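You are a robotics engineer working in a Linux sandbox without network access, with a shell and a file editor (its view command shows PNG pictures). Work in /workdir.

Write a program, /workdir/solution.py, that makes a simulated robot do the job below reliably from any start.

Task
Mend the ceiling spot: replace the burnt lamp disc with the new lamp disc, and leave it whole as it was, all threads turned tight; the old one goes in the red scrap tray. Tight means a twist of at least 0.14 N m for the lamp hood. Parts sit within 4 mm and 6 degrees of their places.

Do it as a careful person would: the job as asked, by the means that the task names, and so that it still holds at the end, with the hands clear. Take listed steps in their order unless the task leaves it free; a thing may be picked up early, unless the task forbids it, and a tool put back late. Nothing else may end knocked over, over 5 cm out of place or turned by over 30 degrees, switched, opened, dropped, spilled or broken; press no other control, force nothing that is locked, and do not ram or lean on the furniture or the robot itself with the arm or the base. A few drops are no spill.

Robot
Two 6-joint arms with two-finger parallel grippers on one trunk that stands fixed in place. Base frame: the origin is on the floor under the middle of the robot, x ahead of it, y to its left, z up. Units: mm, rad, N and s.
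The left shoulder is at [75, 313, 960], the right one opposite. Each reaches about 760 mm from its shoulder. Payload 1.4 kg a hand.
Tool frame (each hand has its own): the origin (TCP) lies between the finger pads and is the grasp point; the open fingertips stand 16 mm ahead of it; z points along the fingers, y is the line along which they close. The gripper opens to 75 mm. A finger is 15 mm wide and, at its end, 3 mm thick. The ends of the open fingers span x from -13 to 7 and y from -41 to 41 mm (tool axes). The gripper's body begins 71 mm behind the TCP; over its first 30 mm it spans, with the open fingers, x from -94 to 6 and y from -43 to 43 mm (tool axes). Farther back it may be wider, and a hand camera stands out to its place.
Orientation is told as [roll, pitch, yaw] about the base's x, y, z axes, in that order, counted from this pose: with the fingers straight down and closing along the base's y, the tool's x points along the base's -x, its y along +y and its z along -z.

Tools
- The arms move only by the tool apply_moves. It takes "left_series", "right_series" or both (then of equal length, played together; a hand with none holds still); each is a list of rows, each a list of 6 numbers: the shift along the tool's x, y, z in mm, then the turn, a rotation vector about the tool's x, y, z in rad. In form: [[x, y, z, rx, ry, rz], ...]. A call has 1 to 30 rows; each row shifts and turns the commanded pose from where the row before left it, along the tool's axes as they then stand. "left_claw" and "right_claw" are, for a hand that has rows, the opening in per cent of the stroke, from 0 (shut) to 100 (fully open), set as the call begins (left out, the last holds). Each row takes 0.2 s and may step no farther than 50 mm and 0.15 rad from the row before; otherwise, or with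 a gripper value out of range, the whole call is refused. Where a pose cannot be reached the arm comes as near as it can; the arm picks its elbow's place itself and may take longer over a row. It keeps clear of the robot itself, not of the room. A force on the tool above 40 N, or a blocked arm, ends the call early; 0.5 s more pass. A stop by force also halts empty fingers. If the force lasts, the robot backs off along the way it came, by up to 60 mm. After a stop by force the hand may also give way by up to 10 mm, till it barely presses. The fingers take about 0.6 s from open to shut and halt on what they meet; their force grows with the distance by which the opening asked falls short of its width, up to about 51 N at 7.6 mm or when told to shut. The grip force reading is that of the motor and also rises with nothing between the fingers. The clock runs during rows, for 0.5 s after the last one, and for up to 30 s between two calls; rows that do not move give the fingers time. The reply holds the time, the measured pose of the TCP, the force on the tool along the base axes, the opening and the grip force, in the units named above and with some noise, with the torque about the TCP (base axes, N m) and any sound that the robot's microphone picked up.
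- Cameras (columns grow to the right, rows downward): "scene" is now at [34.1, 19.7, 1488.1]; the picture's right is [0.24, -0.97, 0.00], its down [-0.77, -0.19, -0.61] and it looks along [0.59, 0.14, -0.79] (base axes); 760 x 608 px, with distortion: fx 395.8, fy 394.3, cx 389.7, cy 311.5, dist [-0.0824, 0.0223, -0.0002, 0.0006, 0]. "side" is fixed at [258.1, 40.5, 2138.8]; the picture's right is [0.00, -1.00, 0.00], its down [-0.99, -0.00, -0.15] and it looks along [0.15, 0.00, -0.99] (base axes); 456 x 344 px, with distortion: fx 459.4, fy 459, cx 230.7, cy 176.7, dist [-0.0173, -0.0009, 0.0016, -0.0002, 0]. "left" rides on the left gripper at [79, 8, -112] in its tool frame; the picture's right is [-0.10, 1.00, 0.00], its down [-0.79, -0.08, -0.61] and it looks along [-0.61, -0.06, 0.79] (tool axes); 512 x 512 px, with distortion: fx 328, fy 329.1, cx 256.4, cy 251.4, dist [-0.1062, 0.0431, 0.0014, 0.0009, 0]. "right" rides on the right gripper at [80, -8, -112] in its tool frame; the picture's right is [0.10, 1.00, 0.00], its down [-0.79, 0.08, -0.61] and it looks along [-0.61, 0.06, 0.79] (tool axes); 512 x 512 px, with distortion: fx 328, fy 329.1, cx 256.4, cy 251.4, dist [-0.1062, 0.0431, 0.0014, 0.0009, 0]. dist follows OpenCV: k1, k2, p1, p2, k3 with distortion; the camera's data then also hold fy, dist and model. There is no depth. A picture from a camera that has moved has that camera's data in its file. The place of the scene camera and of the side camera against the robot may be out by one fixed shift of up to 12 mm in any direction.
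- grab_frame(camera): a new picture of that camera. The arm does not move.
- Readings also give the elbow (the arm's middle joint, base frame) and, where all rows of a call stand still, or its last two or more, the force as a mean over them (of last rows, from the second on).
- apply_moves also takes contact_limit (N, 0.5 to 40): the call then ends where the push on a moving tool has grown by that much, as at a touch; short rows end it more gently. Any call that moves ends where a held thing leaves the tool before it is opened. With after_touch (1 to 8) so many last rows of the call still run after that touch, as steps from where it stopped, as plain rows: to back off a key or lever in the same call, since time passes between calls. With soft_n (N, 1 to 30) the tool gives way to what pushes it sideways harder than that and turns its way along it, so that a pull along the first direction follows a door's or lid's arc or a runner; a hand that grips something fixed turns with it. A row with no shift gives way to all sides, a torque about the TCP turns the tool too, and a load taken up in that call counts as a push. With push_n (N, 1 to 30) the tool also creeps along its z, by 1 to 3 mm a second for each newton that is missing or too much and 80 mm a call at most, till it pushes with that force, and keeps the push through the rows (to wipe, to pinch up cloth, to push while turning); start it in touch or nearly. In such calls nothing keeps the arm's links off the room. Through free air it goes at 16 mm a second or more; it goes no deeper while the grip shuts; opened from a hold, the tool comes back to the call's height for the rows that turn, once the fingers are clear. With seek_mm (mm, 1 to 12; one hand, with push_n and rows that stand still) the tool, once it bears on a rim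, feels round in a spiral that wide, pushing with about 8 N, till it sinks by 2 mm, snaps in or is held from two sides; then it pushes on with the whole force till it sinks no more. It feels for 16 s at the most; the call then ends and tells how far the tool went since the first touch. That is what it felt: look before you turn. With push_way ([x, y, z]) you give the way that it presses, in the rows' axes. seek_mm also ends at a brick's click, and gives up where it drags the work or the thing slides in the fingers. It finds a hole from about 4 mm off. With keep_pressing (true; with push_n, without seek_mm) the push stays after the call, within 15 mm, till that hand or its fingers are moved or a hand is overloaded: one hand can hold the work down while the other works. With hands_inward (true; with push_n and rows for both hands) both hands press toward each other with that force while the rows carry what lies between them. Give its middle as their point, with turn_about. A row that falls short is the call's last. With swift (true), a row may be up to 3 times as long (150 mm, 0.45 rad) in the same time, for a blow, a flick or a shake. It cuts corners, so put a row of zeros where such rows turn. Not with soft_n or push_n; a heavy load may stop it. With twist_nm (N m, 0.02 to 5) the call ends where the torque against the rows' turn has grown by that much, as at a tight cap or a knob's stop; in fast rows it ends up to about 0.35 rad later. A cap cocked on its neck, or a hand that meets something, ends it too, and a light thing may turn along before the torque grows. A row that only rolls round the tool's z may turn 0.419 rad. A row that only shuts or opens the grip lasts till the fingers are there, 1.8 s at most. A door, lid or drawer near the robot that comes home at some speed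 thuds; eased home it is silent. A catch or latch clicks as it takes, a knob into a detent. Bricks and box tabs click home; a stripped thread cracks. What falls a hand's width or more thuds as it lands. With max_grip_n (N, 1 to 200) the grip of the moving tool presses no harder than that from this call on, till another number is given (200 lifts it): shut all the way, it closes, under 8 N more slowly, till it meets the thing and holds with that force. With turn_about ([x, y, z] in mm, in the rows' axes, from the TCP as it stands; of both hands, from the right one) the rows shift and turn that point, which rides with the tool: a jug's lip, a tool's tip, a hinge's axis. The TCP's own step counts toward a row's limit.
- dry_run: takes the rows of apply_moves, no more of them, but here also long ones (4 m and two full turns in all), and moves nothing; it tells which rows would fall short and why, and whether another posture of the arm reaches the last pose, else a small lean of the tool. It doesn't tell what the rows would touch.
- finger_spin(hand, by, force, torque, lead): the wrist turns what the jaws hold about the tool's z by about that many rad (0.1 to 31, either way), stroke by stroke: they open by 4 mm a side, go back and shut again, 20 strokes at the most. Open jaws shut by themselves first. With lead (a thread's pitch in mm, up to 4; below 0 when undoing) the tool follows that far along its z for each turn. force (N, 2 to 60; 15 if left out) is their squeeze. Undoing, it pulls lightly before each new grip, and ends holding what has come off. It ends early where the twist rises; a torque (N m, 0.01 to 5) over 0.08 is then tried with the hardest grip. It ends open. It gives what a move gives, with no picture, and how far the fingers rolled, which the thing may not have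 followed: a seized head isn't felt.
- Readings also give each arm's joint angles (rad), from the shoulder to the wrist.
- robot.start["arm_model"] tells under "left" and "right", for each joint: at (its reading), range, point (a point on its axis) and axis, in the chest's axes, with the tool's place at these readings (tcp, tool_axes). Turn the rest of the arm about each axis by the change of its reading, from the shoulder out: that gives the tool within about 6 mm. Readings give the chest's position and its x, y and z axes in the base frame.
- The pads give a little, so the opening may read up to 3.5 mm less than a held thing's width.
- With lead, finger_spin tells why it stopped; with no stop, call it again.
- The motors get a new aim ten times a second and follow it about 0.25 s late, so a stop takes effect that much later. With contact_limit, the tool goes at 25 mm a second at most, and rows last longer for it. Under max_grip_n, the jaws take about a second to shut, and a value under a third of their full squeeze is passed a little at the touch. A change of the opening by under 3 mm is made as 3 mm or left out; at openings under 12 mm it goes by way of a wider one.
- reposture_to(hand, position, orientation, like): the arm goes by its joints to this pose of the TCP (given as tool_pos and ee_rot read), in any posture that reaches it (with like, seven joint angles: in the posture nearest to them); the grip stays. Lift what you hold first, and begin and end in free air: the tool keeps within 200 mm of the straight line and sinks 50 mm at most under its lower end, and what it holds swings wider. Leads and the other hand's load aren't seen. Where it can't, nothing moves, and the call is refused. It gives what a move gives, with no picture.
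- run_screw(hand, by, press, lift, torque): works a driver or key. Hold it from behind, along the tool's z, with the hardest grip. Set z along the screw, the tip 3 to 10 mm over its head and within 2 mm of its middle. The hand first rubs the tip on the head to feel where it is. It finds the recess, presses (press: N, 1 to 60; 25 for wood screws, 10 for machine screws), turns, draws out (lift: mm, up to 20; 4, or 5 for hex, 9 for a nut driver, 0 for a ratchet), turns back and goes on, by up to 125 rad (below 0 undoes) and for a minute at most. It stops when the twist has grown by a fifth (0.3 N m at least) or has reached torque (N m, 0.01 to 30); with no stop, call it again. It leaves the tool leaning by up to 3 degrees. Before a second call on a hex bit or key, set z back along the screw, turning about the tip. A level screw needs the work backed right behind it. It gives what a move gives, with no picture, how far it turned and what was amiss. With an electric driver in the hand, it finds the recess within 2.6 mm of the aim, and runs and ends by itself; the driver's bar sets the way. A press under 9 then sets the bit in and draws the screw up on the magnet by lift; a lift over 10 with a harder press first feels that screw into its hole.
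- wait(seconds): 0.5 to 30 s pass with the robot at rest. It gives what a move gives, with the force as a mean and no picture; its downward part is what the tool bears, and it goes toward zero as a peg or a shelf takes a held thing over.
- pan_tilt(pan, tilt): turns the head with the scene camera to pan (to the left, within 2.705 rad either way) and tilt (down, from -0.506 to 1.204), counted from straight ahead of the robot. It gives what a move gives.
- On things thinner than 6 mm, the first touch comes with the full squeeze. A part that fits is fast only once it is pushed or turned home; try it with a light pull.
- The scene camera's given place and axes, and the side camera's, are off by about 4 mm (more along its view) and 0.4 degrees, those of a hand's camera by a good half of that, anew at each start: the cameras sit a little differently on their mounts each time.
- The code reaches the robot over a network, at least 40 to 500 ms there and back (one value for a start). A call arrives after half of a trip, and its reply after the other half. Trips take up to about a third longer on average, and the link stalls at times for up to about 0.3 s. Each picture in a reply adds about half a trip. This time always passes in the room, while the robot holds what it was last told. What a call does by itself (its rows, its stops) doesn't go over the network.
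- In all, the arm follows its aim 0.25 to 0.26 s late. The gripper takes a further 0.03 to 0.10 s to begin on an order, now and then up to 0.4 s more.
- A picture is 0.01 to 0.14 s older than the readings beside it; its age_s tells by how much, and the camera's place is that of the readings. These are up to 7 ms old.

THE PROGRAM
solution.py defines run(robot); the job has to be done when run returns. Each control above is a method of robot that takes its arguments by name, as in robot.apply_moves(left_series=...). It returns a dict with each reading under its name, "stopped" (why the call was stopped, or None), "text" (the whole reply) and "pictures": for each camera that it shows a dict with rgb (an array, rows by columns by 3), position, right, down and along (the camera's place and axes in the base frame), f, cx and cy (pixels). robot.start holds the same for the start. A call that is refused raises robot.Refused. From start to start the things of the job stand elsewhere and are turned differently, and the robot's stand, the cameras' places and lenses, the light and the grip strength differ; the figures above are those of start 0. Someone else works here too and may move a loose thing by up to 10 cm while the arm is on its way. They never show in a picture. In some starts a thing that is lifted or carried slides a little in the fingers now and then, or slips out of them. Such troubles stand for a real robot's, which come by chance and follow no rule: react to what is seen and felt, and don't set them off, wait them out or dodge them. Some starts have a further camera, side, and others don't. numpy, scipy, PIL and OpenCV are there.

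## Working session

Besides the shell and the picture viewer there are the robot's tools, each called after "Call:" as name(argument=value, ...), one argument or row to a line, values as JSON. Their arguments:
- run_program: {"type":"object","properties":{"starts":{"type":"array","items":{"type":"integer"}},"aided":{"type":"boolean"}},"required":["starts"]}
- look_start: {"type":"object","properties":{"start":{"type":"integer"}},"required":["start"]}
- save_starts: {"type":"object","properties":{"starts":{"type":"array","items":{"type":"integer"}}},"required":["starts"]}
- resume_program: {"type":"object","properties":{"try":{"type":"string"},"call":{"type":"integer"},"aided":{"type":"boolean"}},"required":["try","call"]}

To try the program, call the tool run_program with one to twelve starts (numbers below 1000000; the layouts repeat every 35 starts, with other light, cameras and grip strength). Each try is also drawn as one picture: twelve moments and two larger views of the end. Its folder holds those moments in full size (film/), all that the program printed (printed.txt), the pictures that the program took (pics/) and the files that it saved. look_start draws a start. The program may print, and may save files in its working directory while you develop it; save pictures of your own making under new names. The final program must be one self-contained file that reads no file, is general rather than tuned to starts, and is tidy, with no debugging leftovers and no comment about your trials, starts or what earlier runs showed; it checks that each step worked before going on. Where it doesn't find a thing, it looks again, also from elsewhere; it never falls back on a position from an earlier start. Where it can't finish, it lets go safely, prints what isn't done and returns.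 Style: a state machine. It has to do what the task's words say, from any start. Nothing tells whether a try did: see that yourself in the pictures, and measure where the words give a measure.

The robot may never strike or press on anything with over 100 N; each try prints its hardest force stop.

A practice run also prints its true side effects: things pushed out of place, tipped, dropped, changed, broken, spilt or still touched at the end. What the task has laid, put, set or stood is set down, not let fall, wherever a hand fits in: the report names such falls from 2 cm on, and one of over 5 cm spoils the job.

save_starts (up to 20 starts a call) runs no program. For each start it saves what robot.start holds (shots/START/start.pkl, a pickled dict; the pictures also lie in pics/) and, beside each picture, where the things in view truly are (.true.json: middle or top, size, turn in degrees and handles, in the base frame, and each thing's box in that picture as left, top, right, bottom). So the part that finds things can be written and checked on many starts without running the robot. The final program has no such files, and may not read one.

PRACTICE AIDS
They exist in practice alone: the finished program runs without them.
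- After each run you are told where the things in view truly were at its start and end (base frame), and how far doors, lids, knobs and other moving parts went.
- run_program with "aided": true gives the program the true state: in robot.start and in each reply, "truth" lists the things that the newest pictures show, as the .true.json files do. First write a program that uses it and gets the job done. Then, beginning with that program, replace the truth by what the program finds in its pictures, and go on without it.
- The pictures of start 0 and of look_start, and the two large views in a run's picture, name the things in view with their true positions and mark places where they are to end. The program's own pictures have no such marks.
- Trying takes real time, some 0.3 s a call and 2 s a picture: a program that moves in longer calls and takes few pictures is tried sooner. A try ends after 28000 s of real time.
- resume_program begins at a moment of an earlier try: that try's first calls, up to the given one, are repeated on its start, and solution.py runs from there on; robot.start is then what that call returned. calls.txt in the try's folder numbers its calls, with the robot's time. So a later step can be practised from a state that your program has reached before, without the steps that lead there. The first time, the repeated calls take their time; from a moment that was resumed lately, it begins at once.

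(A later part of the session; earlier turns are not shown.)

```bash
cd /workdir/dev; cat p4_room.py p5_plan.py
```

```text
# ---------------------------------------------------------------- the table

def distance_inside(mask, step):
    return step * cv2.distanceTransform(np.pad(mask, 1).astype(np.uint8), cv2.DIST_L2, 5)[1:-1, 1:-1]


def is_white(view, body, radius, height):
    """Whether a ring on the body is brighter and cooler than the table round it."""
    change = view.usual_tint(view.ring(body, radius, height)) - view.usual_tint(view.ring(body, radius + 18, 0))
    return change[0] > 0.12 and -0.7 < change[2] < -0.06 and change[1] > -0.3


def paleness(view, body):
    """How much brighter the body is than the table round it, on a log scale."""
    points = (3 * view.outline(body)[0] + body.middle()) / 4
    return view.usual_tint(points)[0] - view.usual_tint(surroundings(view, body))[0]


def envelope(body):
    """An upright shape round a body in any posture."""
    if body.stands():
        return body
    return Body(Shape(solids=[(body.shape.radius() + 10, 0, body.highest() - body.lowest())]),
                at_height(body.middle(), body.lowest()))


def surroundings(view, body):
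    body = envelope(body)
    return view.ring(body, body.shape.radius() + 12, 0)


def on_table(view, body):
    """Whether there is mostly bare table round the body."""
    around = surroundings(view, body)
    return len(around) > 5 and view.is_wood(around).mean() > 0.5


def shown_share(view, body):
    body = envelope(body)
    return len(view.ring(body, body.shape.radius(), body.shape.top() + 1)) / 36


class Tray:
    """The red tray, found as the rectangle that covers most red and least of anything else."""

    STEP = 2.0

    def __init__(self, view, centre, reach):
        points = grid(centre + 11 * UP, reach + 80, reach + 80, self.STEP)
        seen, tint = view.shows(points), view.tint(points)
        lit = seen & (tint[..., 0] >= np.percentile(tint[seen][:, 0], 60))
        red = seen & (tint[..., 1] > np.median(tint[lit][:, 1]) + 0.33)
        red = cv2.morphologyEx(np.uint8(red), cv2.MORPH_CLOSE, np.ones((5, 5)))
        cv2.drawContours(red, cv2.findContours(red, cv2.RETR_EXTERNAL, cv2.CHAIN_APPROX_SIMPLE)[0], -1, 1, cv2.FILLED)
        votes = np.where(seen, 2.0 * red - 1, 0).astype(np.float32)
        cells, yaws = grid(np.zeros(3), 80, 80, self.STEP), np.arange(0, np.pi, np.pi / 24)
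        covers = [self.inset(cells, yaw) > 0 for yaw in yaws]
        scores = np.array([cv2.filter2D(votes, -1, np.float32(c / c.sum()), borderType=cv2.BORDER_CONSTANT)
                           for c in covers])
        best = np.unravel_index(scores.argmax(), scores.shape)
        near = np.linalg.norm(points - points[best[1:]], axis=-1) < 25
        k, i, j = np.nonzero((scores > scores[best] - 0.02) & near)
        self.yaw = np.angle(np.exp(2j * yaws[k]).sum()) / 2
        self.body = Body(TRAY, at_height(points[i, j].mean(0), centre[2]), quality=float(scores[best]))

    def holds_disc(self, view):
        def inside(view, body):
            floor = view.usual_tint(view.ring(body, 31, 0))
            return (self.inset(body.foot - self.body.foot, self.yaw) > 15
                    and view.usual_tint(view.ring(body, 17, 12))[1] < floor[1] - 0.15)

        body = view.search(DISC, self.body.point(TRAY_FLOOR), 45, inside)
        return bool(body and body.quality > 0.45)

    @staticmethod
    def inset(offset, yaw):
        """How far a point, given from the tray's middle, lies inside its rim."""
        return (TRAY_SIZE / 2 - np.abs(offset @ rot(UP * yaw))[..., :2]).min(-1)


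class Room:
    """Where the table is bare and what stands up from it, from one picture of the scene camera.

    What stands up is taken to rise from its outline as a slope for the hand, as a wall for the forearm.
    """

    STEP, SLOPE, WALL, TALLEST = 4.0, 2.2, 12.0, 285.0

    def __init__(self, view, table, known):
        self.table = table
        self.points = grid(np.array([500.0, 60.0, table]), 400, 600, self.STEP)
        view.blockers = [PLATE] + known
        seen, wood = view.shows(self.points), view.is_wood(self.points)
        lit = view.tint(self.points)[..., 0] > view.wood[0] - 0.6
        self.bare = distance_inside(cv2.medianBlur(np.uint8(seen & wood), 3), self.STEP)
        self.strange = cv2.morphologyEx(np.uint8(seen & ~wood), cv2.MORPH_OPEN, np.ones((5, 5)))
        tall = cv2.morphologyEx(np.uint8(seen & ~wood & lit), cv2.MORPH_OPEN, np.ones((3, 3)))
        tall = cv2.morphologyEx(tall, cv2.MORPH_CLOSE, np.ones((9, 9))) & (self.points[..., 0] > 215)
        outside = distance_inside(np.pad(1 - tall, 40, "edge"), self.STEP)[40:-40, 40:-40]
        self.depth = distance_inside(tall, self.STEP) - outside

    def lookup(self, layer, points):
        cell = np.rint((points - self.points[0, 0])[..., :2] / self.STEP).astype(int)
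        cell = cell.clip(0, np.array(layer.shape) - 1)
        return layer[cell[..., 0], cell[..., 1]]

    def small_things(self):
        """The places of patches of a part's size that are neither table nor a known body."""
        _, _, stats, middles = cv2.connectedComponentsWithStats(self.strange)
        small = stats[:, 2:4].max(1) * self.STEP < 150
        return [self.points[int(i), int(j)] for j, i in middles[small]]

    def near_table(self, point):
        return bool((self.bare[np.linalg.norm((self.points - point)[..., :2], axis=-1) < 90] > 8).any())

    def clearance(self, balls, p, R, bodies):
        """The least distance of balls in the tool's frame from the bodies and all else on the table."""
        X, radius = p + balls[:, :3] @ R.T, balls[:, 3]
        height = X[:, 2] - self.table
        slope = np.where(balls[:, 2] < -150, self.WALL, self.SLOPE)
        steep = (height - slope * self.lookup(self.depth, X)) / np.hypot(1, slope)
        gaps = [np.maximum(steep, height - self.TALLEST), np.where(balls[:, 2] < -60, height, np.inf)]
        for body in bodies:
            Y = (X - body.foot) @ body.axes().T
            for r, low, high in body.shape.solids:
                out = np.c_[np.hypot(Y[:, 0], Y[:, 1]) - r, np.maximum(Y[:, 2] - high, low - Y[:, 2])]
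                gaps.append(np.linalg.norm(out.clip(0), axis=1))
        return float((np.min(gaps, 0) - radius).min())


# ---------------------------------------------------------------- planning

LEANS = (0.26, 0.4, 0.1, 0.55, -0.05, 0.68, -0.2, 0.8, -0.35, -0.5)
TURNS = sorted(np.arange(-8, 9) * 0.2, key=abs)

Carry = namedtuple("Carry", "cost arm lean_from yaw_from lean_to yaw_to goal")
Sweep = namedtuple("Sweep", "cost arm lean yaw low high")
NO_CARRY = Carry(np.inf, None, 0, 0, 0, 0, None)


class Site:
    """Where a part is taken or left: its foot there, the headroom it needs, and what belongs to the place."""

    def __init__(self, kind, foot, rise, own=None, long_side=None, turns=TURNS):
        self.kind, self.foot, self.rise, self.own = kind, foot, rise, own
        self.long_side, self.turns, self.stances = long_side, turns, {}


class Planner:
    """Chooses arms, hand attitudes, free places and paths that keep clear of everything."""

    def __init__(self, room, arms, bodies):
        self.room, self.arms, self.bodies = room, arms, bodies

    def others(self, *own):
        return [body for body in self.bodies if body not in own]

    def gap(self, arm, p, R, balls, bodies):
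        parked = [Body(PARKED_HAND, other.rest(240)) for other in self.arms if other is not arm]
        balls = np.vstack([balls, arm.forearm(p, R)])
        return min(self.room.clearance(balls, p, R, bodies + parked), arm.clearance(balls, p, R))

    def strain(self, arm, p, R, balls, bodies):
        """0 for a pose with room to spare, more near a limit, infinite beyond one."""
        spare = arm.margin(p, R)
        gap = self.gap(arm, p, R, balls, bodies) if spare > 0 else 0
        return max(0, 1 - spare / 0.15) ** 2 + 2 * max(0, 1 - gap / 25) ** 2 if gap > 3 else np.inf

    def stance(self, arm, part, site, lean):
        """The cost and yaw of the best way to hold a part at a site with this arm and lean."""
        if (arm, lean) not in site.stances:
            balls, bodies, best = hand_balls(OPEN), self.others(site.own), (np.inf, 0.0)
            top = grid(site.foot + part.height * UP, 18, 18, 9).reshape(-1, 3)
            for turn in site.turns:
                yaw = arm.bearing(site.foot) + turn
                cost = 0.4 * turn**2 + (0 if site.long_side is None else 0.5 * np.cos(yaw - site.long_side) ** 2)
                p, R = grip_pose(site.foot + part.grip * UP, yaw, lean)
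                cost += arm.dislike(p, R) + (4 if site.kind == "base" else 2) * arm.stretch(p, R) ** 2
                for weight, height in ((3, 0), (2, site.rise)):
                    cost += weight * arm.hidden_share(p + height * UP, R, top, bodies) ** 2 if cost < best[0] else 0
                for height in (site.rise, 0, site.rise / 2):
                    cost += self.strain(arm, p + height * UP, R, balls, bodies) / 2 if cost < best[0] else 0
                best = min(best, (cost, yaw))
            site.stances[arm, lean] = best
        return site.stances[arm, lean]

    @staticmethod
    def effort(arm, lean):
        return 4 * (lean - LEANS[0]) ** 2 + 0.5 * (not arm.calibrated)

    def direct(self, part, start, goal):
        best = NO_CARRY
        for arm, lean in itertools.product(self.arms, LEANS):
            cost = self.effort(arm, lean) + (60 * max(0, lean - 0.55, -0.1 - lean) ** 2 if goal.kind == "base" else 0)
            if cost < best.cost:
                first, yaw_from = self.stance(arm, part, start, lean)
                second, yaw_to = self.stance(arm, part, goal, lean) if cost + first < best.cost else (np.inf, 0)
                if cost + first + second < best.cost:
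                    best = Carry(cost + first + second, arm, lean, yaw_from, lean, yaw_to, goal)
        return best

    def free_sites(self, part, near):
        """Bare places on the table with their costs, the roomy and near ones first."""
        points, bare = self.room.points[::3, ::3], self.room.bare[::3, ::3] - part.width / 2
        reach = np.min([np.linalg.norm((points - s)[..., :2], axis=-1) for s in SHOULDER.values()], 0)
        usable = (bare > 14) & (reach < 600)
        points = points[usable]
        costs = 3 * (1 - bare[usable] / 55).clip(0) ** 2 + np.linalg.norm((points - near)[:, :2], axis=1) / 400
        taken = []
        for k in costs.argsort():
            if all(span(points[k], other) > 30 for other in taken):
                taken.append(points[k])
                yield costs[k], Site("table", points[k], part.headroom(), turns=(0, -0.5, 0.5, -1, 1))

    def carry(self, part, start, goal=None):
        """The next carry toward goal: straight there, or to a free place if it has to change hands or grip."""
        best = self.direct(part, start, goal) if goal else NO_CARRY
        for cost, site in self.free_sites(part, (start.foot + (goal or start).foot) / 2):
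            cost += 1.5 if goal else 0
            if cost >= best.cost:
                break
            leg = self.direct(part, start, site)
            if goal and cost + leg.cost < best.cost:
                cost += self.direct(part, site, goal).cost
            if cost + leg.cost < best.cost:
                best = leg._replace(cost=cost + leg.cost)
        return best

    def righting(self, part):
        """A carry that tips a lying or upturned part a quarter turn toward its foot, or else moves it out of a corner."""
        body, best, goals = part.body, NO_CARRY, []
        foot = part.grasp(body) - part.grip * UP
        tips = (np.pi / 2, np.pi / 2 - 0.3) if body.lies() else (np.pi / 2 + 0.1, np.pi / 2 - 0.1)
        for cost, site in itertools.islice(self.free_sites(part, foot), 30):
            raised = (part.width / 2 - 7 - part.grip) * (not body.lies())
            tipped = Site("table", site.foot + raised * UP, 40, turns=(0, -0.7, 0.7, -1.3, 1.3))
            moved = Site("table", at_height(site.foot, foot[2]), 50, turns=(-1.3, 1.3))
            far = min(span(site.foot, shoulder) for shoulder in SHOULDER.values()) / 200
            goals += [(cost, tipped, tips[0]), (cost + 1.5, tipped, tips[1]), (cost + 5 + far, moved, 0)]
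        goals.sort(key=lambda goal: goal[0])
        for arm, sense, lean in itertools.product(self.arms, (1, -1), np.arange(-0.75, 1.0, 0.11)):
            along = sense * body.axis @ rot(UP * arm.bearing(foot))
            start = Site("table", foot, 60, body, turns=[np.arctan2(along[1], along[0])] if body.lies() else TURNS)
            first, yaw_from = self.stance(arm, part, start, lean)
            for cost, site, tip in goals:
                cost += first + 0.5 * (not arm.calibrated)
                if cost >= best.cost:
                    break
                second, yaw_to = self.stance(arm, part, site, lean + sense * tip)
                if cost + second < best.cost:
                    best = Carry(cost + second, arm, lean, yaw_from, lean + sense * tip, yaw_to, site)
        return best

    def resting_place(self, arm):
        """A free site for the part that an arm holds and the hand's orientation there, or None."""
        part, lean, best = arm.hold.part, arm.hold.lean(), (np.inf, None, 0.0)
        for cost, site in self.free_sites(part, self.bodies[0].foot):
            if cost >= best[0]:
                break
            strain, yaw = self.stance(arm, part, site, lean)
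            if cost + strain < best[0]:
                best = (cost + strain, site, yaw)
        return best[1] and (best[1], attitude(best[2], lean))

    def sweep(self, part, site):
        """The arm, lean and range of yaw for turning a part about its axis."""
        best, balls, bodies = Sweep(np.inf, None, 0, 0, 0, 0), hand_balls(OPEN), self.others(site.own)
        for arm, lean in itertools.product(self.arms, LEANS):
            cost, yaw = self.stance(arm, part, site, lean)
            cost += self.effort(arm, lean)
            if cost >= best.cost:
                continue
            ends = []
            for step in (-0.1, 0.1):
                end = yaw
                while abs(end + step - arm.bearing(site.foot)) < 1.35 and self.strain(
                        arm, *grip_pose(site.foot + part.grip * UP, end + step, lean), balls, bodies) < 1:
                    end += step
                ends.append(end)
            cost += 2.6 / max(ends[1] - ends[0], 1e-3) - 1
            if cost < best.cost and ends[1] - ends[0] > 0.7:
                best = Sweep(cost, arm, lean, yaw, *ends)
        if best.arm is None:
            raise Trouble("no arm can turn the %s" % part.name)
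        return best

    def vantage(self, arm, point, turn, lean, distances=(200, 240, 290, 350)):
        """A pose from which the hand's camera sees a point past the fingers, or None."""
        R = attitude(arm.bearing(point) + turn, lean)
        others = [body for body in self.bodies if span(body.middle(), point) > body.shape.radius() + 15]
        for distance, angle in itertools.product(distances, (0.4, 0.7)):
            p = point - R @ (CAMERA + distance * np.array([-np.sin(angle), 0, np.cos(angle)]))
            flaw = arm.dislike(p, R) + arm.hidden_share(p, R, grid(point, 20, 20, 20).reshape(-1, 3), others)
            if p[2] > point[2] + 50 and flaw < 0.6 and self.strain(arm, p, R, arm.balls(), self.bodies) < 0.6:
                return p, R
        return None

    def path(self, arm, goal_p, goal_R):
        """Waypoints to a pose: the shortest way round or over what stands between."""
        (p, R), balls, best = arm.pose(), arm.balls(), (np.inf, None)
        ends = [(arm.margin(*pose), self.gap(arm, *pose, balls, self.bodies)) for pose in ((p, R), (goal_p, goal_R))]
        least_spare, least_gap = np.minimum(np.min(ends, 0) - [0.02, 3], [0, 5])
        for ways in (self.arches, self.detours):
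            for waypoints in ways(arm, goal_p, goal_R):
                cost = np.linalg.norm(np.diff([p] + [q for q, _ in waypoints], axis=0), axis=1).sum() / 100
                for pose in arm.route(waypoints, 20, 0.15):
                    if cost < best[0]:
                        gap = self.gap(arm, *pose, balls, self.bodies) if arm.margin(*pose) >= least_spare else -np.inf
                        cost += np.inf if gap < least_gap else 2 * max(0, 1 - gap / 30) ** 2 + 0.2 * arm.dislike(*pose)
                if cost < best[0]:
                    best = (cost, waypoints)
            if best[1]:
                return best[1]
        arm.mishaps += 2 * [(goal_p, goal_R)]
        raise Trouble("no clear path for the %s arm" % arm.side)

    @staticmethod
    def arches(arm, goal_p, goal_R):
        """Ways that go up, across and down, at several heights and drawn in toward the shoulder or not."""
        p, R = arm.pose()
        low, top = sorted((p[2], goal_p[2]))
        stations = ((p, R), ((p + goal_p) / 2, between(R, goal_R, 0.5)), (goal_p, goal_R))
        heights = ((low + top) / 2, (low + 3 * top) / 4, top, top + 40, top + 90, top + 140)
        for height, pull in itertools.product(heights, (0, 50, 110, -50)):
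            yield [(at_height(q, height) - pull * unit(level(q - SHOULDER[arm.side])), turned)
                   for k, (q, turned) in enumerate(stations) if q[2] < height - 1 or k == 1] + [(goal_p, goal_R)]

    @staticmethod
    def detours(arm, goal_p, goal_R):
        """Ways by three waypoints that are scattered round and over the straight line."""
        (p, R), chance = arm.pose(), np.random.default_rng(len(arm.mishaps))
        for _ in range(300):
            yield [(p + share * (goal_p - p) + level(chance.normal(0, scatter, 2)) + chance.uniform(0, 150) * UP,
                    between(R, goal_R, share) @ rot(EY * chance.normal(0, scatter / 250)))
                   for share, scatter in ((0, 20), (0.5, 60), (1, 20))] + [(goal_p, goal_R)]
```

```bash
cd /workdir/dev; cat p2_vision.py p2b_hand.py p2c_parts.py
```

```text
# ---------------------------------------------------------------- edge fitting

FAINT_FIT, GOOD_FIT, FALLEN_FIT, SURE_FIT = 0.35, 0.45, 0.56, 0.63


class Shape:
    """A round body, in mm from its foot.

    rims: (radius, height, contrast, side); contrast 1 is bright inside, -1 dark inside, 0 either;
        side is the part that shows from above (all, near, far), or under for a rim that shows only from below.
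    walls: (radius, low, high) cylinders whose silhouette shows.
    solids: (radius, low, high) cylinders that hide what is behind them.
    """

    def __init__(self, rims=(), walls=(), solids=()):
        self.rims, self.walls, self.solids = list(rims), list(walls), list(solids)

    def raised(self, dz):
        return Shape([(r, h + dz, c, s) for r, h, c, s in self.rims],
                     [(r, a + dz, b + dz) for r, a, b in self.walls],
                     [(r, a + dz, b + dz) for r, a, b in self.solids])

    def covered(self):
        """What still shows when another piece sits on top."""
        return Shape([rim for rim in self.rims if rim[3] == "near" and rim[1] < self.top() - 2], (), self.solids)

    def radius(self):
        return max(r for r, _, _ in self.solids)

    def top(self):
        return max(high for _, _, high in self.solids)

    def __add__(self, other):
        return Shape(self.rims + other.rims, self.walls + other.walls, self.solids + other.solids)


class Body:
    """A shape at a place.

    A fit adds its quality (the share of the outline that lies on edges), its evidence (which also
    grows with the outline's length, to compare different shapes) and its covariance.
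    """

    def __init__(self, shape, foot, axis=UP, quality=0.0):
        self.shape, self.foot, self.axis = shape, np.array(foot, float), np.array(axis, float)
        self.quality, self.evidence, self.cov = quality, 0.0, None

    def axes(self):
        across = unit(np.cross(self.axis, EX if abs(self.axis[0]) < 0.9 else EY))
        return np.array([across, np.cross(self.axis, across), self.axis])

    def point(self, height):
        return self.foot + height * self.axis

    def middle(self):
        return self.point(self.shape.top() / 2)

    def confirms(self, guess):
        """Whether this fit can be trusted; a faint one can where it agrees with what was expected."""
        return self.quality > (FAINT_FIT if span(self.foot, guess.foot) < 3 else GOOD_FIT)

    def stands(self):
        return self.axis[2] > 0.75

    def lies(self):
        return abs(self.axis[2]) <= 0.75

    def girth(self):
        """The least distance from its middle at which something else can rest."""
        return min(self.shape.radius(), self.shape.top() / 2 if self.lies() else 45)

    def lowest(self):
        end = min(self.foot[2], self.point(self.shape.top())[2])
        return end - (self.shape.radius() + 1) * np.hypot(*self.axis[:2])

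    def highest(self):
        return 2 * self.middle()[2] - self.lowest()

    def moved(self, shift):
        return Body(self.shape, self.foot + shift, self.axis)

    def flipped(self):
        return Body(self.shape, self.point(self.shape.top()), -self.axis)

    def turned(self, turn):
        """The body turned about its middle by a rotation vector."""
        axis = rot(turn) @ self.axis
        return Body(self.shape, self.middle() - axis * self.shape.top() / 2, axis)

    def at_rest(self, floor):
        """The body as it rests on a floor: on its foot, on its side or upside down."""
        body = self.turned(turn_onto(self.axis, unit(level(self.axis) if self.lies() else self.axis[2] * UP)))
        return body.moved((floor - body.lowest()) * UP)

    def spread(self, across):
        """How far a fit may take a body at rest from where it is thought to be."""
        return across, 3, 0.12 if self.lies() else 0.008

    def hides(self, points, eye, grow=0.0):
        """Which points the body, grown by a margin, hides from the eye."""
        B = self.axes()
        X = (points - self.foot) @ B.T
        d = (eye - points) @ B.T
        rise = np.where(np.abs(d[:, 2]) < 1e-6, 1e-6, d[:, 2])
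        nearest = -(X[:, :2] * d[:, :2]).sum(1) / np.maximum((d[:, :2] ** 2).sum(1), 1e-9)
        hidden = np.zeros(len(X), bool)
        for r, low, high in self.shape.solids:
            a, b = (low - grow - X[:, 2]) / rise, (high + grow - X[:, 2]) / rise
            t0, t1 = np.maximum(np.minimum(a, b), 0), np.minimum(np.maximum(a, b), 1)
            t = np.clip(nearest, t0, t1)[:, None]
            hidden |= (t1 > t0) & (np.linalg.norm(X[:, :2] + t * d[:, :2], axis=1) < r + grow)
        return hidden


class View:
    """One picture with its camera, and the means to find bodies in it by their edges."""

    def __init__(self, picture):
        self.rgb = np.asarray(picture["rgb"])
        self.eye = np.array(picture["position"], float)
        u, _, vt = np.linalg.svd(np.array([picture[k] for k in ("right", "down", "along")], float))
        self.axes = u @ vt
        self.focal = np.array([picture["f"], picture.get("fy", picture["f"])])
        self.centre = np.array([picture["cx"], picture["cy"]])
        self.dist = np.array(picture.get("dist", np.zeros(5)), float)
        image = self.rgb.astype(np.float32)
        tones = np.dstack([image @ np.float32([0.1, 0.35, 0.55]), 1.5 * (image[..., 0] - image[..., 2])])
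        self.light = cv2.GaussianBlur(tones[..., 0], (0, 0), 2.5) + 14
        sharp = cv2.GaussianBlur(tones, (0, 0), 0.8) - 0.8 * cv2.GaussianBlur(tones, (0, 0), 3.0)
        self.slopes = np.dstack([cv2.Sobel(sharp, cv2.CV_32F, 1, 0), cv2.Sobel(sharp, cv2.CV_32F, 0, 1)]) / 8
        self.grain = float(np.median(np.abs(self.slopes[::3, ::3, 1])))
        self.colour = np.log(cv2.GaussianBlur(image, (0, 0), 1.0) + 8)
        self.free = np.zeros(image.shape[:2], np.uint8)
        self.free[3:-3, 3:-3] = 1
        self.blockers, self.wood, self.deepest_shade = [], None, -0.8

    def pixel(self, points):
        Y = (points - self.eye) @ self.axes.T
        depth = np.maximum(Y[..., 2], 1e-3)
        x, y = np.clip(Y[..., 0] / depth, -9, 9), np.clip(Y[..., 1] / depth, -9, 9)
        r = np.minimum(x * x + y * y, 2.5)
        k1, k2, p1, p2, k3 = self.dist
        gain = 1 + r * (k1 + r * (k2 + r * k3))
        return np.stack([x * gain + 2 * p1 * x * y + p2 * (r + 2 * x * x),
                         y * gain + p1 * (r + 2 * y * y) + 2 * p2 * x * y], -1) * self.focal + self.centre

    def ray(self, pixel):
        K = np.array([[self.focal[0], 0, self.centre[0]], [0, self.focal[1], self.centre[1]], [0, 0, 1]])
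        x, y = cv2.undistortPoints(np.array(pixel, float).reshape(1, 1, 2), K, self.dist).ravel()
        return unit(np.array([x, y, 1.0]) @ self.axes)

    @staticmethod
    def sample(image, pixels, how=cv2.INTER_LINEAR):
        flat = pixels.reshape(-1, 2).astype(np.float32)
        width = min(len(flat), 4096)
        grid = np.vstack([flat, np.zeros((-len(flat) % width, 2), np.float32)]).reshape(-1, width, 2)
        values = cv2.remap(image, grid, None, how).reshape((-1,) + image.shape[2:])
        return values[:len(flat)].reshape(pixels.shape[:-1] + image.shape[2:])

    def sees(self, pixels):
        return self.sample(self.free, pixels, cv2.INTER_NEAREST) > 0

    def shows(self, points):
        """Which points lie in the picture with nothing known in front of them."""
        flat = points.reshape(-1, 3)
        seen = self.sees(self.pixel(flat))
        for blocker in self.blockers:
            seen &= ~blocker.hides(flat, self.eye, 4.0)
        return seen.reshape(points.shape[:-1])

    def tint(self, points):
        """Brightness, redness and warmth at the points, on a log scale."""
        red, green, blue = np.moveaxis(self.sample(self.colour, self.pixel(points)), -1, 0)
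        return np.stack([green, red - green, red - blue], -1)

    def ring(self, body, radius, height):
        """The points that show of a circle round the body's axis."""
        turn = np.linspace(0, 2 * np.pi, 36, endpoint=False)
        points = body.point(height) + radius * np.c_[np.cos(turn), np.sin(turn)] @ body.axes()[:2]
        return points[self.shows(points) & ~body.hides(points, self.eye)]

    def usual_tint(self, points):
        return np.median(self.tint(points), 0) if len(points) > 8 else np.full(3, np.nan)

    def table_tint(self, body):
        """The tint of the table round a body that stands on it."""
        points = np.vstack([self.ring(body, radius, 0) for radius in (60, 75, 90, 105)])
        return self.usual_tint(points[points[:, 0] < body.foot[0] + 40])

    def is_wood(self, points):
        light, red, warm = np.moveaxis(self.tint(points) - self.wood, -1, 0)
        fade = 0.05 * np.clip(-0.8 - light, 0, None)
        return ((light > self.deepest_shade) & (light < 0.5) & (red > -0.09 - fade) & (red < 0.16)
                & (warm > -0.14 - 2 * fade) & (warm < 0.26))

    def edge(self, pixels, normals, contrast, how=cv2.INTER_LINEAR):
        g = self.sample(self.slopes, pixels, how)
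        tone = g[..., 0] * normals[..., 0] + g[..., 2] * normals[..., 1]
        hue = g[..., 1] * normals[..., 0] + g[..., 3] * normals[..., 1]
        fall = np.where(contrast == 0, np.abs(tone), -contrast * tone)
        return np.hypot(np.maximum(fall, 0), hue * (fall > -0.3 * np.abs(hue)))

    def outline(self, body, spacing=3.0):
        """The body's visible edges: points, pixels, outward normals in the picture, contrast, number."""
        B = body.axes()
        eye = B @ (self.eye - body.foot)
        azimuth, off_axis = np.arctan2(eye[1], eye[0]), np.hypot(eye[0], eye[1])
        density = self.focal[0] / np.linalg.norm(eye) / spacing
        rows = []
        for k, (r, h, contrast, side) in enumerate(body.shape.rims):
            turn = np.linspace(0, 2 * np.pi, int(np.clip(2 * np.pi * r * density, 20, 110)), endpoint=False)
            if eye[2] < h and (side == "under" or r > body.shape.radius()):
                contrast = 0
            elif eye[2] < h or side == "under":
                continue
            elif side != "all":
                turn = turn[(np.cos(turn) * off_axis > r) == (side == "near")]
            c, s, one = np.cos(turn + azimuth), np.sin(turn + azimuth), np.ones(len(turn))
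            rows.append(np.c_[r * c, r * s, h * one, -s, c, 0 * one, contrast * one, k * one])
        for k, (r, low, high) in enumerate(body.shape.walls, len(body.shape.rims)):
            n = int(np.clip((high - low) * density * off_axis / np.linalg.norm(eye), 2, 40))
            for side in (-1, 1) if off_axis > 1.15 * r else ():
                x, y, _ = r * heading(azimuth + side * np.arccos(r / off_axis))
                rows.append([[x, y, z, 0, 0, side, 0, k] for z in np.linspace(low, high, n)])
        rows = np.vstack(rows)
        points = body.foot + rows[:, :3] @ B
        hidden = body.hides(points, self.eye)
        for blocker in self.blockers:
            hidden |= blocker.hides(points, self.eye, 2.0)
        points, rows = points[~hidden], rows[~hidden]
        pixels = self.pixel(points)
        along = unit(self.pixel(points + 0.1 * rows[:, 3:6] @ B) - pixels)
        return points, pixels, np.c_[-along[:, 1], along[:, 0]], rows[:, 6], rows[:, 7]

    def sweep(self, body, reach):
        """Slides the outline over the picture, up to reach mm; gives the best score and place."""
        points, pixels, normals, contrast, _ = self.outline(body, 5.0)
        if len(points) < 8:
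            return 0.0, body
        middle = points.mean(0)
        distance = np.linalg.norm(middle - self.eye)
        steps = np.ceil(min(reach * self.focal[0] / distance, 100) / 1.5)
        grid = np.arange(-steps, steps + 1) * 1.5
        shifts = np.stack(np.meshgrid(grid, grid), -1).reshape(-1, 1, 2)
        trial = pixels + shifts
        e = self.edge(trial, normals, contrast) / np.maximum(self.sample(self.light, trial), 14)
        score = np.where(self.sees(trial), e / (e + 0.05), 0.2).mean(1)
        best = score.argmax()
        place = self.eye + self.ray(self.pixel(middle) + shifts[best, 0]) * distance
        return float(score[best]), body.moved(place - middle)

    def offsets(self, points, pixels, normals, contrast, width):
        """For each outline point: the way to the picture's edge, its weight, and pixels per mm."""
        t = np.arange(-width - 1, width + 1.01, 0.5)
        line = pixels[:, None] + t[:, None] * normals[:, None]
        along = np.c_[-normals[:, 1], normals[:, 0]][:, None]
        light = self.sample(self.light, pixels)
        e = sum(self.edge(line + k * along, normals[:, None], contrast[:, None], cv2.INTER_CUBIC)
                for k in (-1, 0, 1)) / 3 / light[:, None]
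        mid = e[:, 1:-1]
        merit = mid / (mid + 0.04) * ((mid >= e[:, :-2]) & (mid > e[:, 2:])) * np.exp(-0.5 * (t[1:-1] / width) ** 2)
        i, k = np.arange(len(e)), merit.argmax(1) + 1
        before, peak, after = e[i, k - 1], e[i, k], e[i, k + 1]
        way = t[k] + 0.25 * np.clip((before - after) / np.minimum(before - 2 * peak + after, -1e-9), -1, 1)
        weight = np.where(merit.max(1) > 0, peak**2 / (peak**2 + np.maximum(0.025, 2 * self.grain / light) ** 2), 0)
        gain = np.stack([((self.pixel(points + 0.1 * b) - pixels) * normals).sum(1) * 10 for b in np.eye(3)], 1)
        return way, weight, gain

    def refine(self, start, prior, spread, widths=(5, 3, 2, 1.5, 1.5)):
        """Fits place and tilt to the edges; spread (across, height, tilt) ties it to the prior."""
        body = Body(start.shape, start.foot, start.axis)
        tie = np.diag(np.array(spread, float)[[0, 0, 1, 2, 2, 2]] ** -2)
        for width in widths:
            points, pixels, normals, contrast, _ = self.outline(body)
            seen = self.sees(pixels) if len(points) else np.zeros(0, bool)
            if seen.sum() < 12:
                return Body(start.shape, start.foot, start.axis)
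            way, weight, gain = self.offsets(points[seen], pixels[seen], normals[seen], contrast[seen], width)
            lever = np.cross(points[seen] - body.foot, gain)
            J = np.c_[gain, lever - np.outer(lever @ body.axis, body.axis)]
            pull = tie @ np.r_[prior.foot - body.foot, turn_onto(body.axis, prior.axis)]
            step = np.zeros(6)
            for scale in (width, width / 2, width / 3, max(width / 4, 0.4)):
                w = weight / (1 + ((way - J @ step) / scale) ** 2) ** 2 / 1.5**2
                information = J.T @ (J * w[:, None]) + tie
                step = np.linalg.solve(information, J.T @ (w * way) + pull)
            body = Body(body.shape, body.foot + step[:3], rot(step[3:]) @ body.axis)
        support = float((weight * (np.abs(way - J @ step) < 0.9)).sum())
        body.quality, body.evidence = support / max(seen.sum(), 0.5 * len(seen)), support - 0.4 * seen.sum()
        body.cov = np.linalg.inv(information)
        return body

    def find(self, guess, reach, spread):
        """The best fit of a body within about reach mm of a guess."""
        depth = unit(guess.foot - self.eye)
        nearer = [d for d in (0, -1, 1, -2, 2) if abs(d) * 8 <= reach]
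        starts = sorted((self.sweep(guess.moved(depth * d * 8), reach) for d in nearer), key=lambda s: -s[0])
        return max((self.refine(start, guess, spread) for _, start in starts[:2]), key=lambda b: b.quality)

    def find_widely(self, guess, reach, spread, tilt, slide=0):
        """As find; where that fails, also tries the body tilted by up to tilt and slid down by up to slide."""
        near = self.find(guess, reach, spread)
        if near.quality > SURE_FIT:
            return near
        lower, reach = guess.moved(-slide / 2 * guess.axis), reach + (slide + tilt * guess.shape.top()) / 2
        turns = [t for t in grid(np.zeros(3), 300, 300, 100).reshape(-1, 3) / 1000 if np.linalg.norm(t) < tilt]
        starts = sorted((self.sweep(lower.turned(t @ guess.axes()), reach) for t in turns), key=lambda s: -s[0])
        far = max((self.find(start, 16, spread) for _, start in starts[:3]), key=lambda b: b.quality)
        return far if far.quality > max(SURE_FIT, near.quality + 0.08) else near

    def search(self, shape, centre, reach, fits, axes=(UP,)):
        """The best fit of a body at rest on the level of centre and within reach of it, or None."""
        tile = abs(self.eye[2] - centre[2]) / 10 + 12
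        tiles = grid(centre, reach // tile * tile, reach // tile * tile, tile).reshape(-1, 3)
        tiles = tiles[self.sees(self.pixel(tiles)) & (np.linalg.norm(tiles - centre, axis=1) < reach + tile / 2)]
        starts = [Body(shape, middle - axis * shape.top() / 2, axis).at_rest(centre[2])
                  for middle in tiles for axis in axes]
        guesses = []
        for _, body in sorted((self.sweep(start, 0.55 * tile) for start in starts), key=lambda s: -s[0]):
            sight = body.middle() - self.eye
            guess = body.moved(sight * (centre[2] - body.lowest()) / sight[2])
            if len(guesses) < 8 and fits(self, guess):
                guesses.append(guess)
        found = [self.find(guess, 7, guess.spread(8)) for guess in guesses]
        return max((body for body in found if fits(self, body)), key=lambda b: b.quality, default=None)

    def edginess(self, body):
        """How marked the edges are along a body's outline, on a log scale; blank stretches weigh heavily."""
        _, pixels, normals, contrast, _ = self.outline(body)
        strength = np.max([self.edge(pixels + shift * normals, normals, contrast) for shift in (-0.7, 0, 0.7)], 0)
        return float(np.log(strength / self.sample(self.light, pixels) + 0.01)[self.sees(pixels)].mean())


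class Blocks:
    """Convex solids, given by their faces in a frame, that hide things from a camera."""

    def __init__(self, solids, p=np.zeros(3), R=np.eye(3)):
        self.solids, self.p, self.R = solids, p, R

    def hides(self, points, eye, grow=0.0):
        X, d = (points - self.p) @ self.R, (eye - points) @ self.R
        hidden = np.zeros(len(X), bool)
        for faces in self.solids:
            rate = d @ faces[:, :3].T
            t = (grow - faces[:, 3] - X @ faces[:, :3].T) / np.where(np.abs(rate) < 1e-9, 1e-9, rate)
            hidden |= np.where(rate < 0, t, 0).max(1).clip(0) < np.where(rate < 0, 1, t).min(1).clip(max=1)
        return hidden


# ---------------------------------------------------------------- the robot's own shape

OPEN = 75.0
PARK_YAW = {"left": 0.45, "right": 0.0}
PARKED_HAND = Shape(solids=[(80, 15, 100), (115, 100, 340)])
CAMERA = np.array([79.0, 0.0, -112.0])
PLATE_CORNER = np.array([164.0, 432.0, 850.0])
PLATE = Blocks([ConvexHull(list(itertools.product(*zip((-200, -432, 846), PLATE_CORNER)))).equations])
PALM = ConvexHull(list(itertools.product((-94, 11), (-70, 70), (-60, -101)))).equations
FINGER = ConvexHull([[7, 0, 16], [7, 3, 16], [-9, 0, 15], [-9, 3, 15], [4, 10, -8], [10, 23, -51],
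                     [8, 0, -71], [8, 27, -71], [-76, 0, -71], [-76, 27, -71]]).equations


def hand_blocks(p, R, gap):
    finger = FINGER - np.outer(FINGER[:, 1], [0, 0, 0, gap / 2])
    return Blocks([finger, finger * [1, -1, 1, 1], PALM], p, R)


def plate_in(view):
    """The robot's plate, shifted to where its front edge shows against the table, or None."""
    points = grid(PLATE_CORNER * [1, 0, 1] + view.eye * EY, 30, 200, 1)
    seen = view.shows(points)
    wood = (view.is_wood(points) & seen).sum(1) / np.maximum(seen.sum(1), 1)
    step = (wood[3:] - wood[:-3]) * (seen[:-3].sum(1) > 15) * (wood[:-3] < 0.15)
    return Blocks(PLATE.solids, (points[step.argmax() + 1, 0] - PLATE_CORNER) * EX) if step.max() > 0.65 else None


def hand_balls(gap):
    """Balls (x, y, z, radius; tool frame) that cover the fingers, palm, camera and wrist."""
    half = [[-1, gap / 2 + 1, 9, 7], [-8, gap / 2 + 3, -14, 11], [-6, gap / 2 + 9, -42, 15],
            [-42, gap / 2 + 9, -52, 15], [-10, 50, -85, 20], [-75, 50, -85, 22]]
    middle = [[*CAMERA, 21], [40, 0, -125, 20], [-44, 0, -120, 45], [-44, 0, -166, 42]]
    return np.vstack([half, np.array(half) * [1, -1, 1, 1], middle])


def pad_tip(lean):
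    """The lowest part of the finger pads, in the tool's frame."""
    return np.array([np.interp(lean, (-0.6, 0, 0.6), (-6, -1, 4)), 0, 15.5])


def grip_pose(point, yaw, lean):
    R = attitude(yaw, lean)
    return point - R @ pad_tip(lean), R


# ---------------------------------------------------------------- the lamp's parts

FLANGE = Shape([(45.15, 7.6, 1, "all"), (44.9, -0.2, 0, "near"), (29, 35.6, 0, "near")],
               solids=[(44.3, 0.5, 7), (28, 8, 38.5)])
NECK = Shape([(29, 39, 0, "all")], solids=[(24.5, 38, 50.8)])
PIN = Shape([(25, 51.2, 0, "all"), (5.4, 57.3, 0, "far"), (5.7, 52.3, 0, "near")], solids=[(4.5, 51, 56.5)])
DISC = Shape([(23.3, 12, 0, "all"), (15.05, 18, 0, "all"), (23.1, -0.2, 0, "near"), (5.75, 0, 0, "under")],
             [(23.3, 1, 11)], [(22.6, 0.5, 11.5), (14.5, 11.5, 17.5)])
REFLECTOR = Shape([(23.3, 24, 0, "all"), (19.5, 24, 0, "all"), (23.3, 0, 0, "near"), (15, 0.3, 0, "under")],
                  [(23.3, 1, 23)], [(22.8, 0.5, 23.5)])
LENS = Shape([(23.3, 16.9, 0, "all"), (19.5, 16.9, 0, "all"), (23.3, 6, 0, "near"), (19, 0.7, 0, "under")],
             [(23.3, 7, 16)], [(17, 0.5, 6.5), (22.8, 6.5, 16.4)])
LOUVRE = Shape([(23.3, 15.8, -1, "far"), (23.3, 15.8, 0, "near"), (16, 15.8, -1, "all"), (23.3, 5.9, 0, "near"),
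                (18.8, 0.7, 0, "under"), (15.8, 0, 0, "under")],
               [(23.3, 6.5, 15)], [(17, 0.5, 6.4), (22.8, 6.4, 15.2)])
HOOD = Shape([(28.1, 73, 0, "all"), (20.8, 73.1, -1, "all"), (20.8, 69.5, 0, "far"), (29, -0.1, 0, "all"),
              (25.9, 0.3, 0, "under")],
             [(29.1, 3, 70)], [(27.8, 0.5, 68.5)])
HOOD_GROOVES = Shape([(29, h, 0, "near") for h in (6.5, 10, 13.5)])
TRAY = Shape(solids=[(72, 0, 22)])
TRAY_SIZE, TRAY_FLOOR = np.array([120.0, 90.0]), 4.0
HOOD_TIGHT, HOOD_LOOSE, THREAD = 40.5, 45.0, 3 * 2 * np.pi
TABLE_GUESS = 740.0
HOVER = 22.0


class Part:
    """A piece of the lamp, or a pile of pieces that is carried as one.

    grip: where the fingertips take it, over its own foot.
    seat: where its foot belongs, over the base's foot.
    entry: the height of its foot at which it begins to slip over what is under it.
    stops: heights between these two at which its place is checked on the way down.
    slide: how far it may slide down in the fingers before it falls.
    body: where it was last seen.
    """

    def __init__(self, name, shape, height, grip, seat, entry, stops=(), width=46.6, weight=0.1):
        self.name, self.shape, self.height, self.width, self.weight = name, shape, height, width, weight
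        self.grip, self.seat, self.entry, self.stops = grip, seat, entry, stops
        self.pieces, self.slide, self.body = [self], height - grip, None

    def headroom(self):
        """How far the hand has to rise from its grip to be well clear of the part."""
        return self.height - self.grip + HOVER

    def hover(self):
        """How high over things the part is carried."""
        return self.slide + 12

    def grasp(self, body):
        """Where the fingertips belong; a lying part is taken a little under its axis."""
        if body.lies():
            return body.point(self.grip + 7) - 7 * UP
        return body.point(self.grip) if body.stands() else body.middle() - 5 * UP


def piled(pieces, floor):
    """The shape of pieces that sit on one another, counted from the height floor."""
    shapes = [piece.shape.covered() for piece in pieces[:-1]] + [pieces[-1].shape]
    return sum((shape.raised(piece.seat - floor) for piece, shape in zip(pieces, shapes)), Shape())


def pile(pieces):
    first, last = pieces[0], pieces[-1]
    if first is last:
        return first
    part = Part(" with ".join(piece.name for piece in pieces), piled(pieces, first.seat),
                last.seat + last.height - first.seat, first.grip, first.seat, first.entry,
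                weight=sum(piece.weight for piece in pieces))
    part.pieces, part.slide = pieces, first.slide
    return part
```

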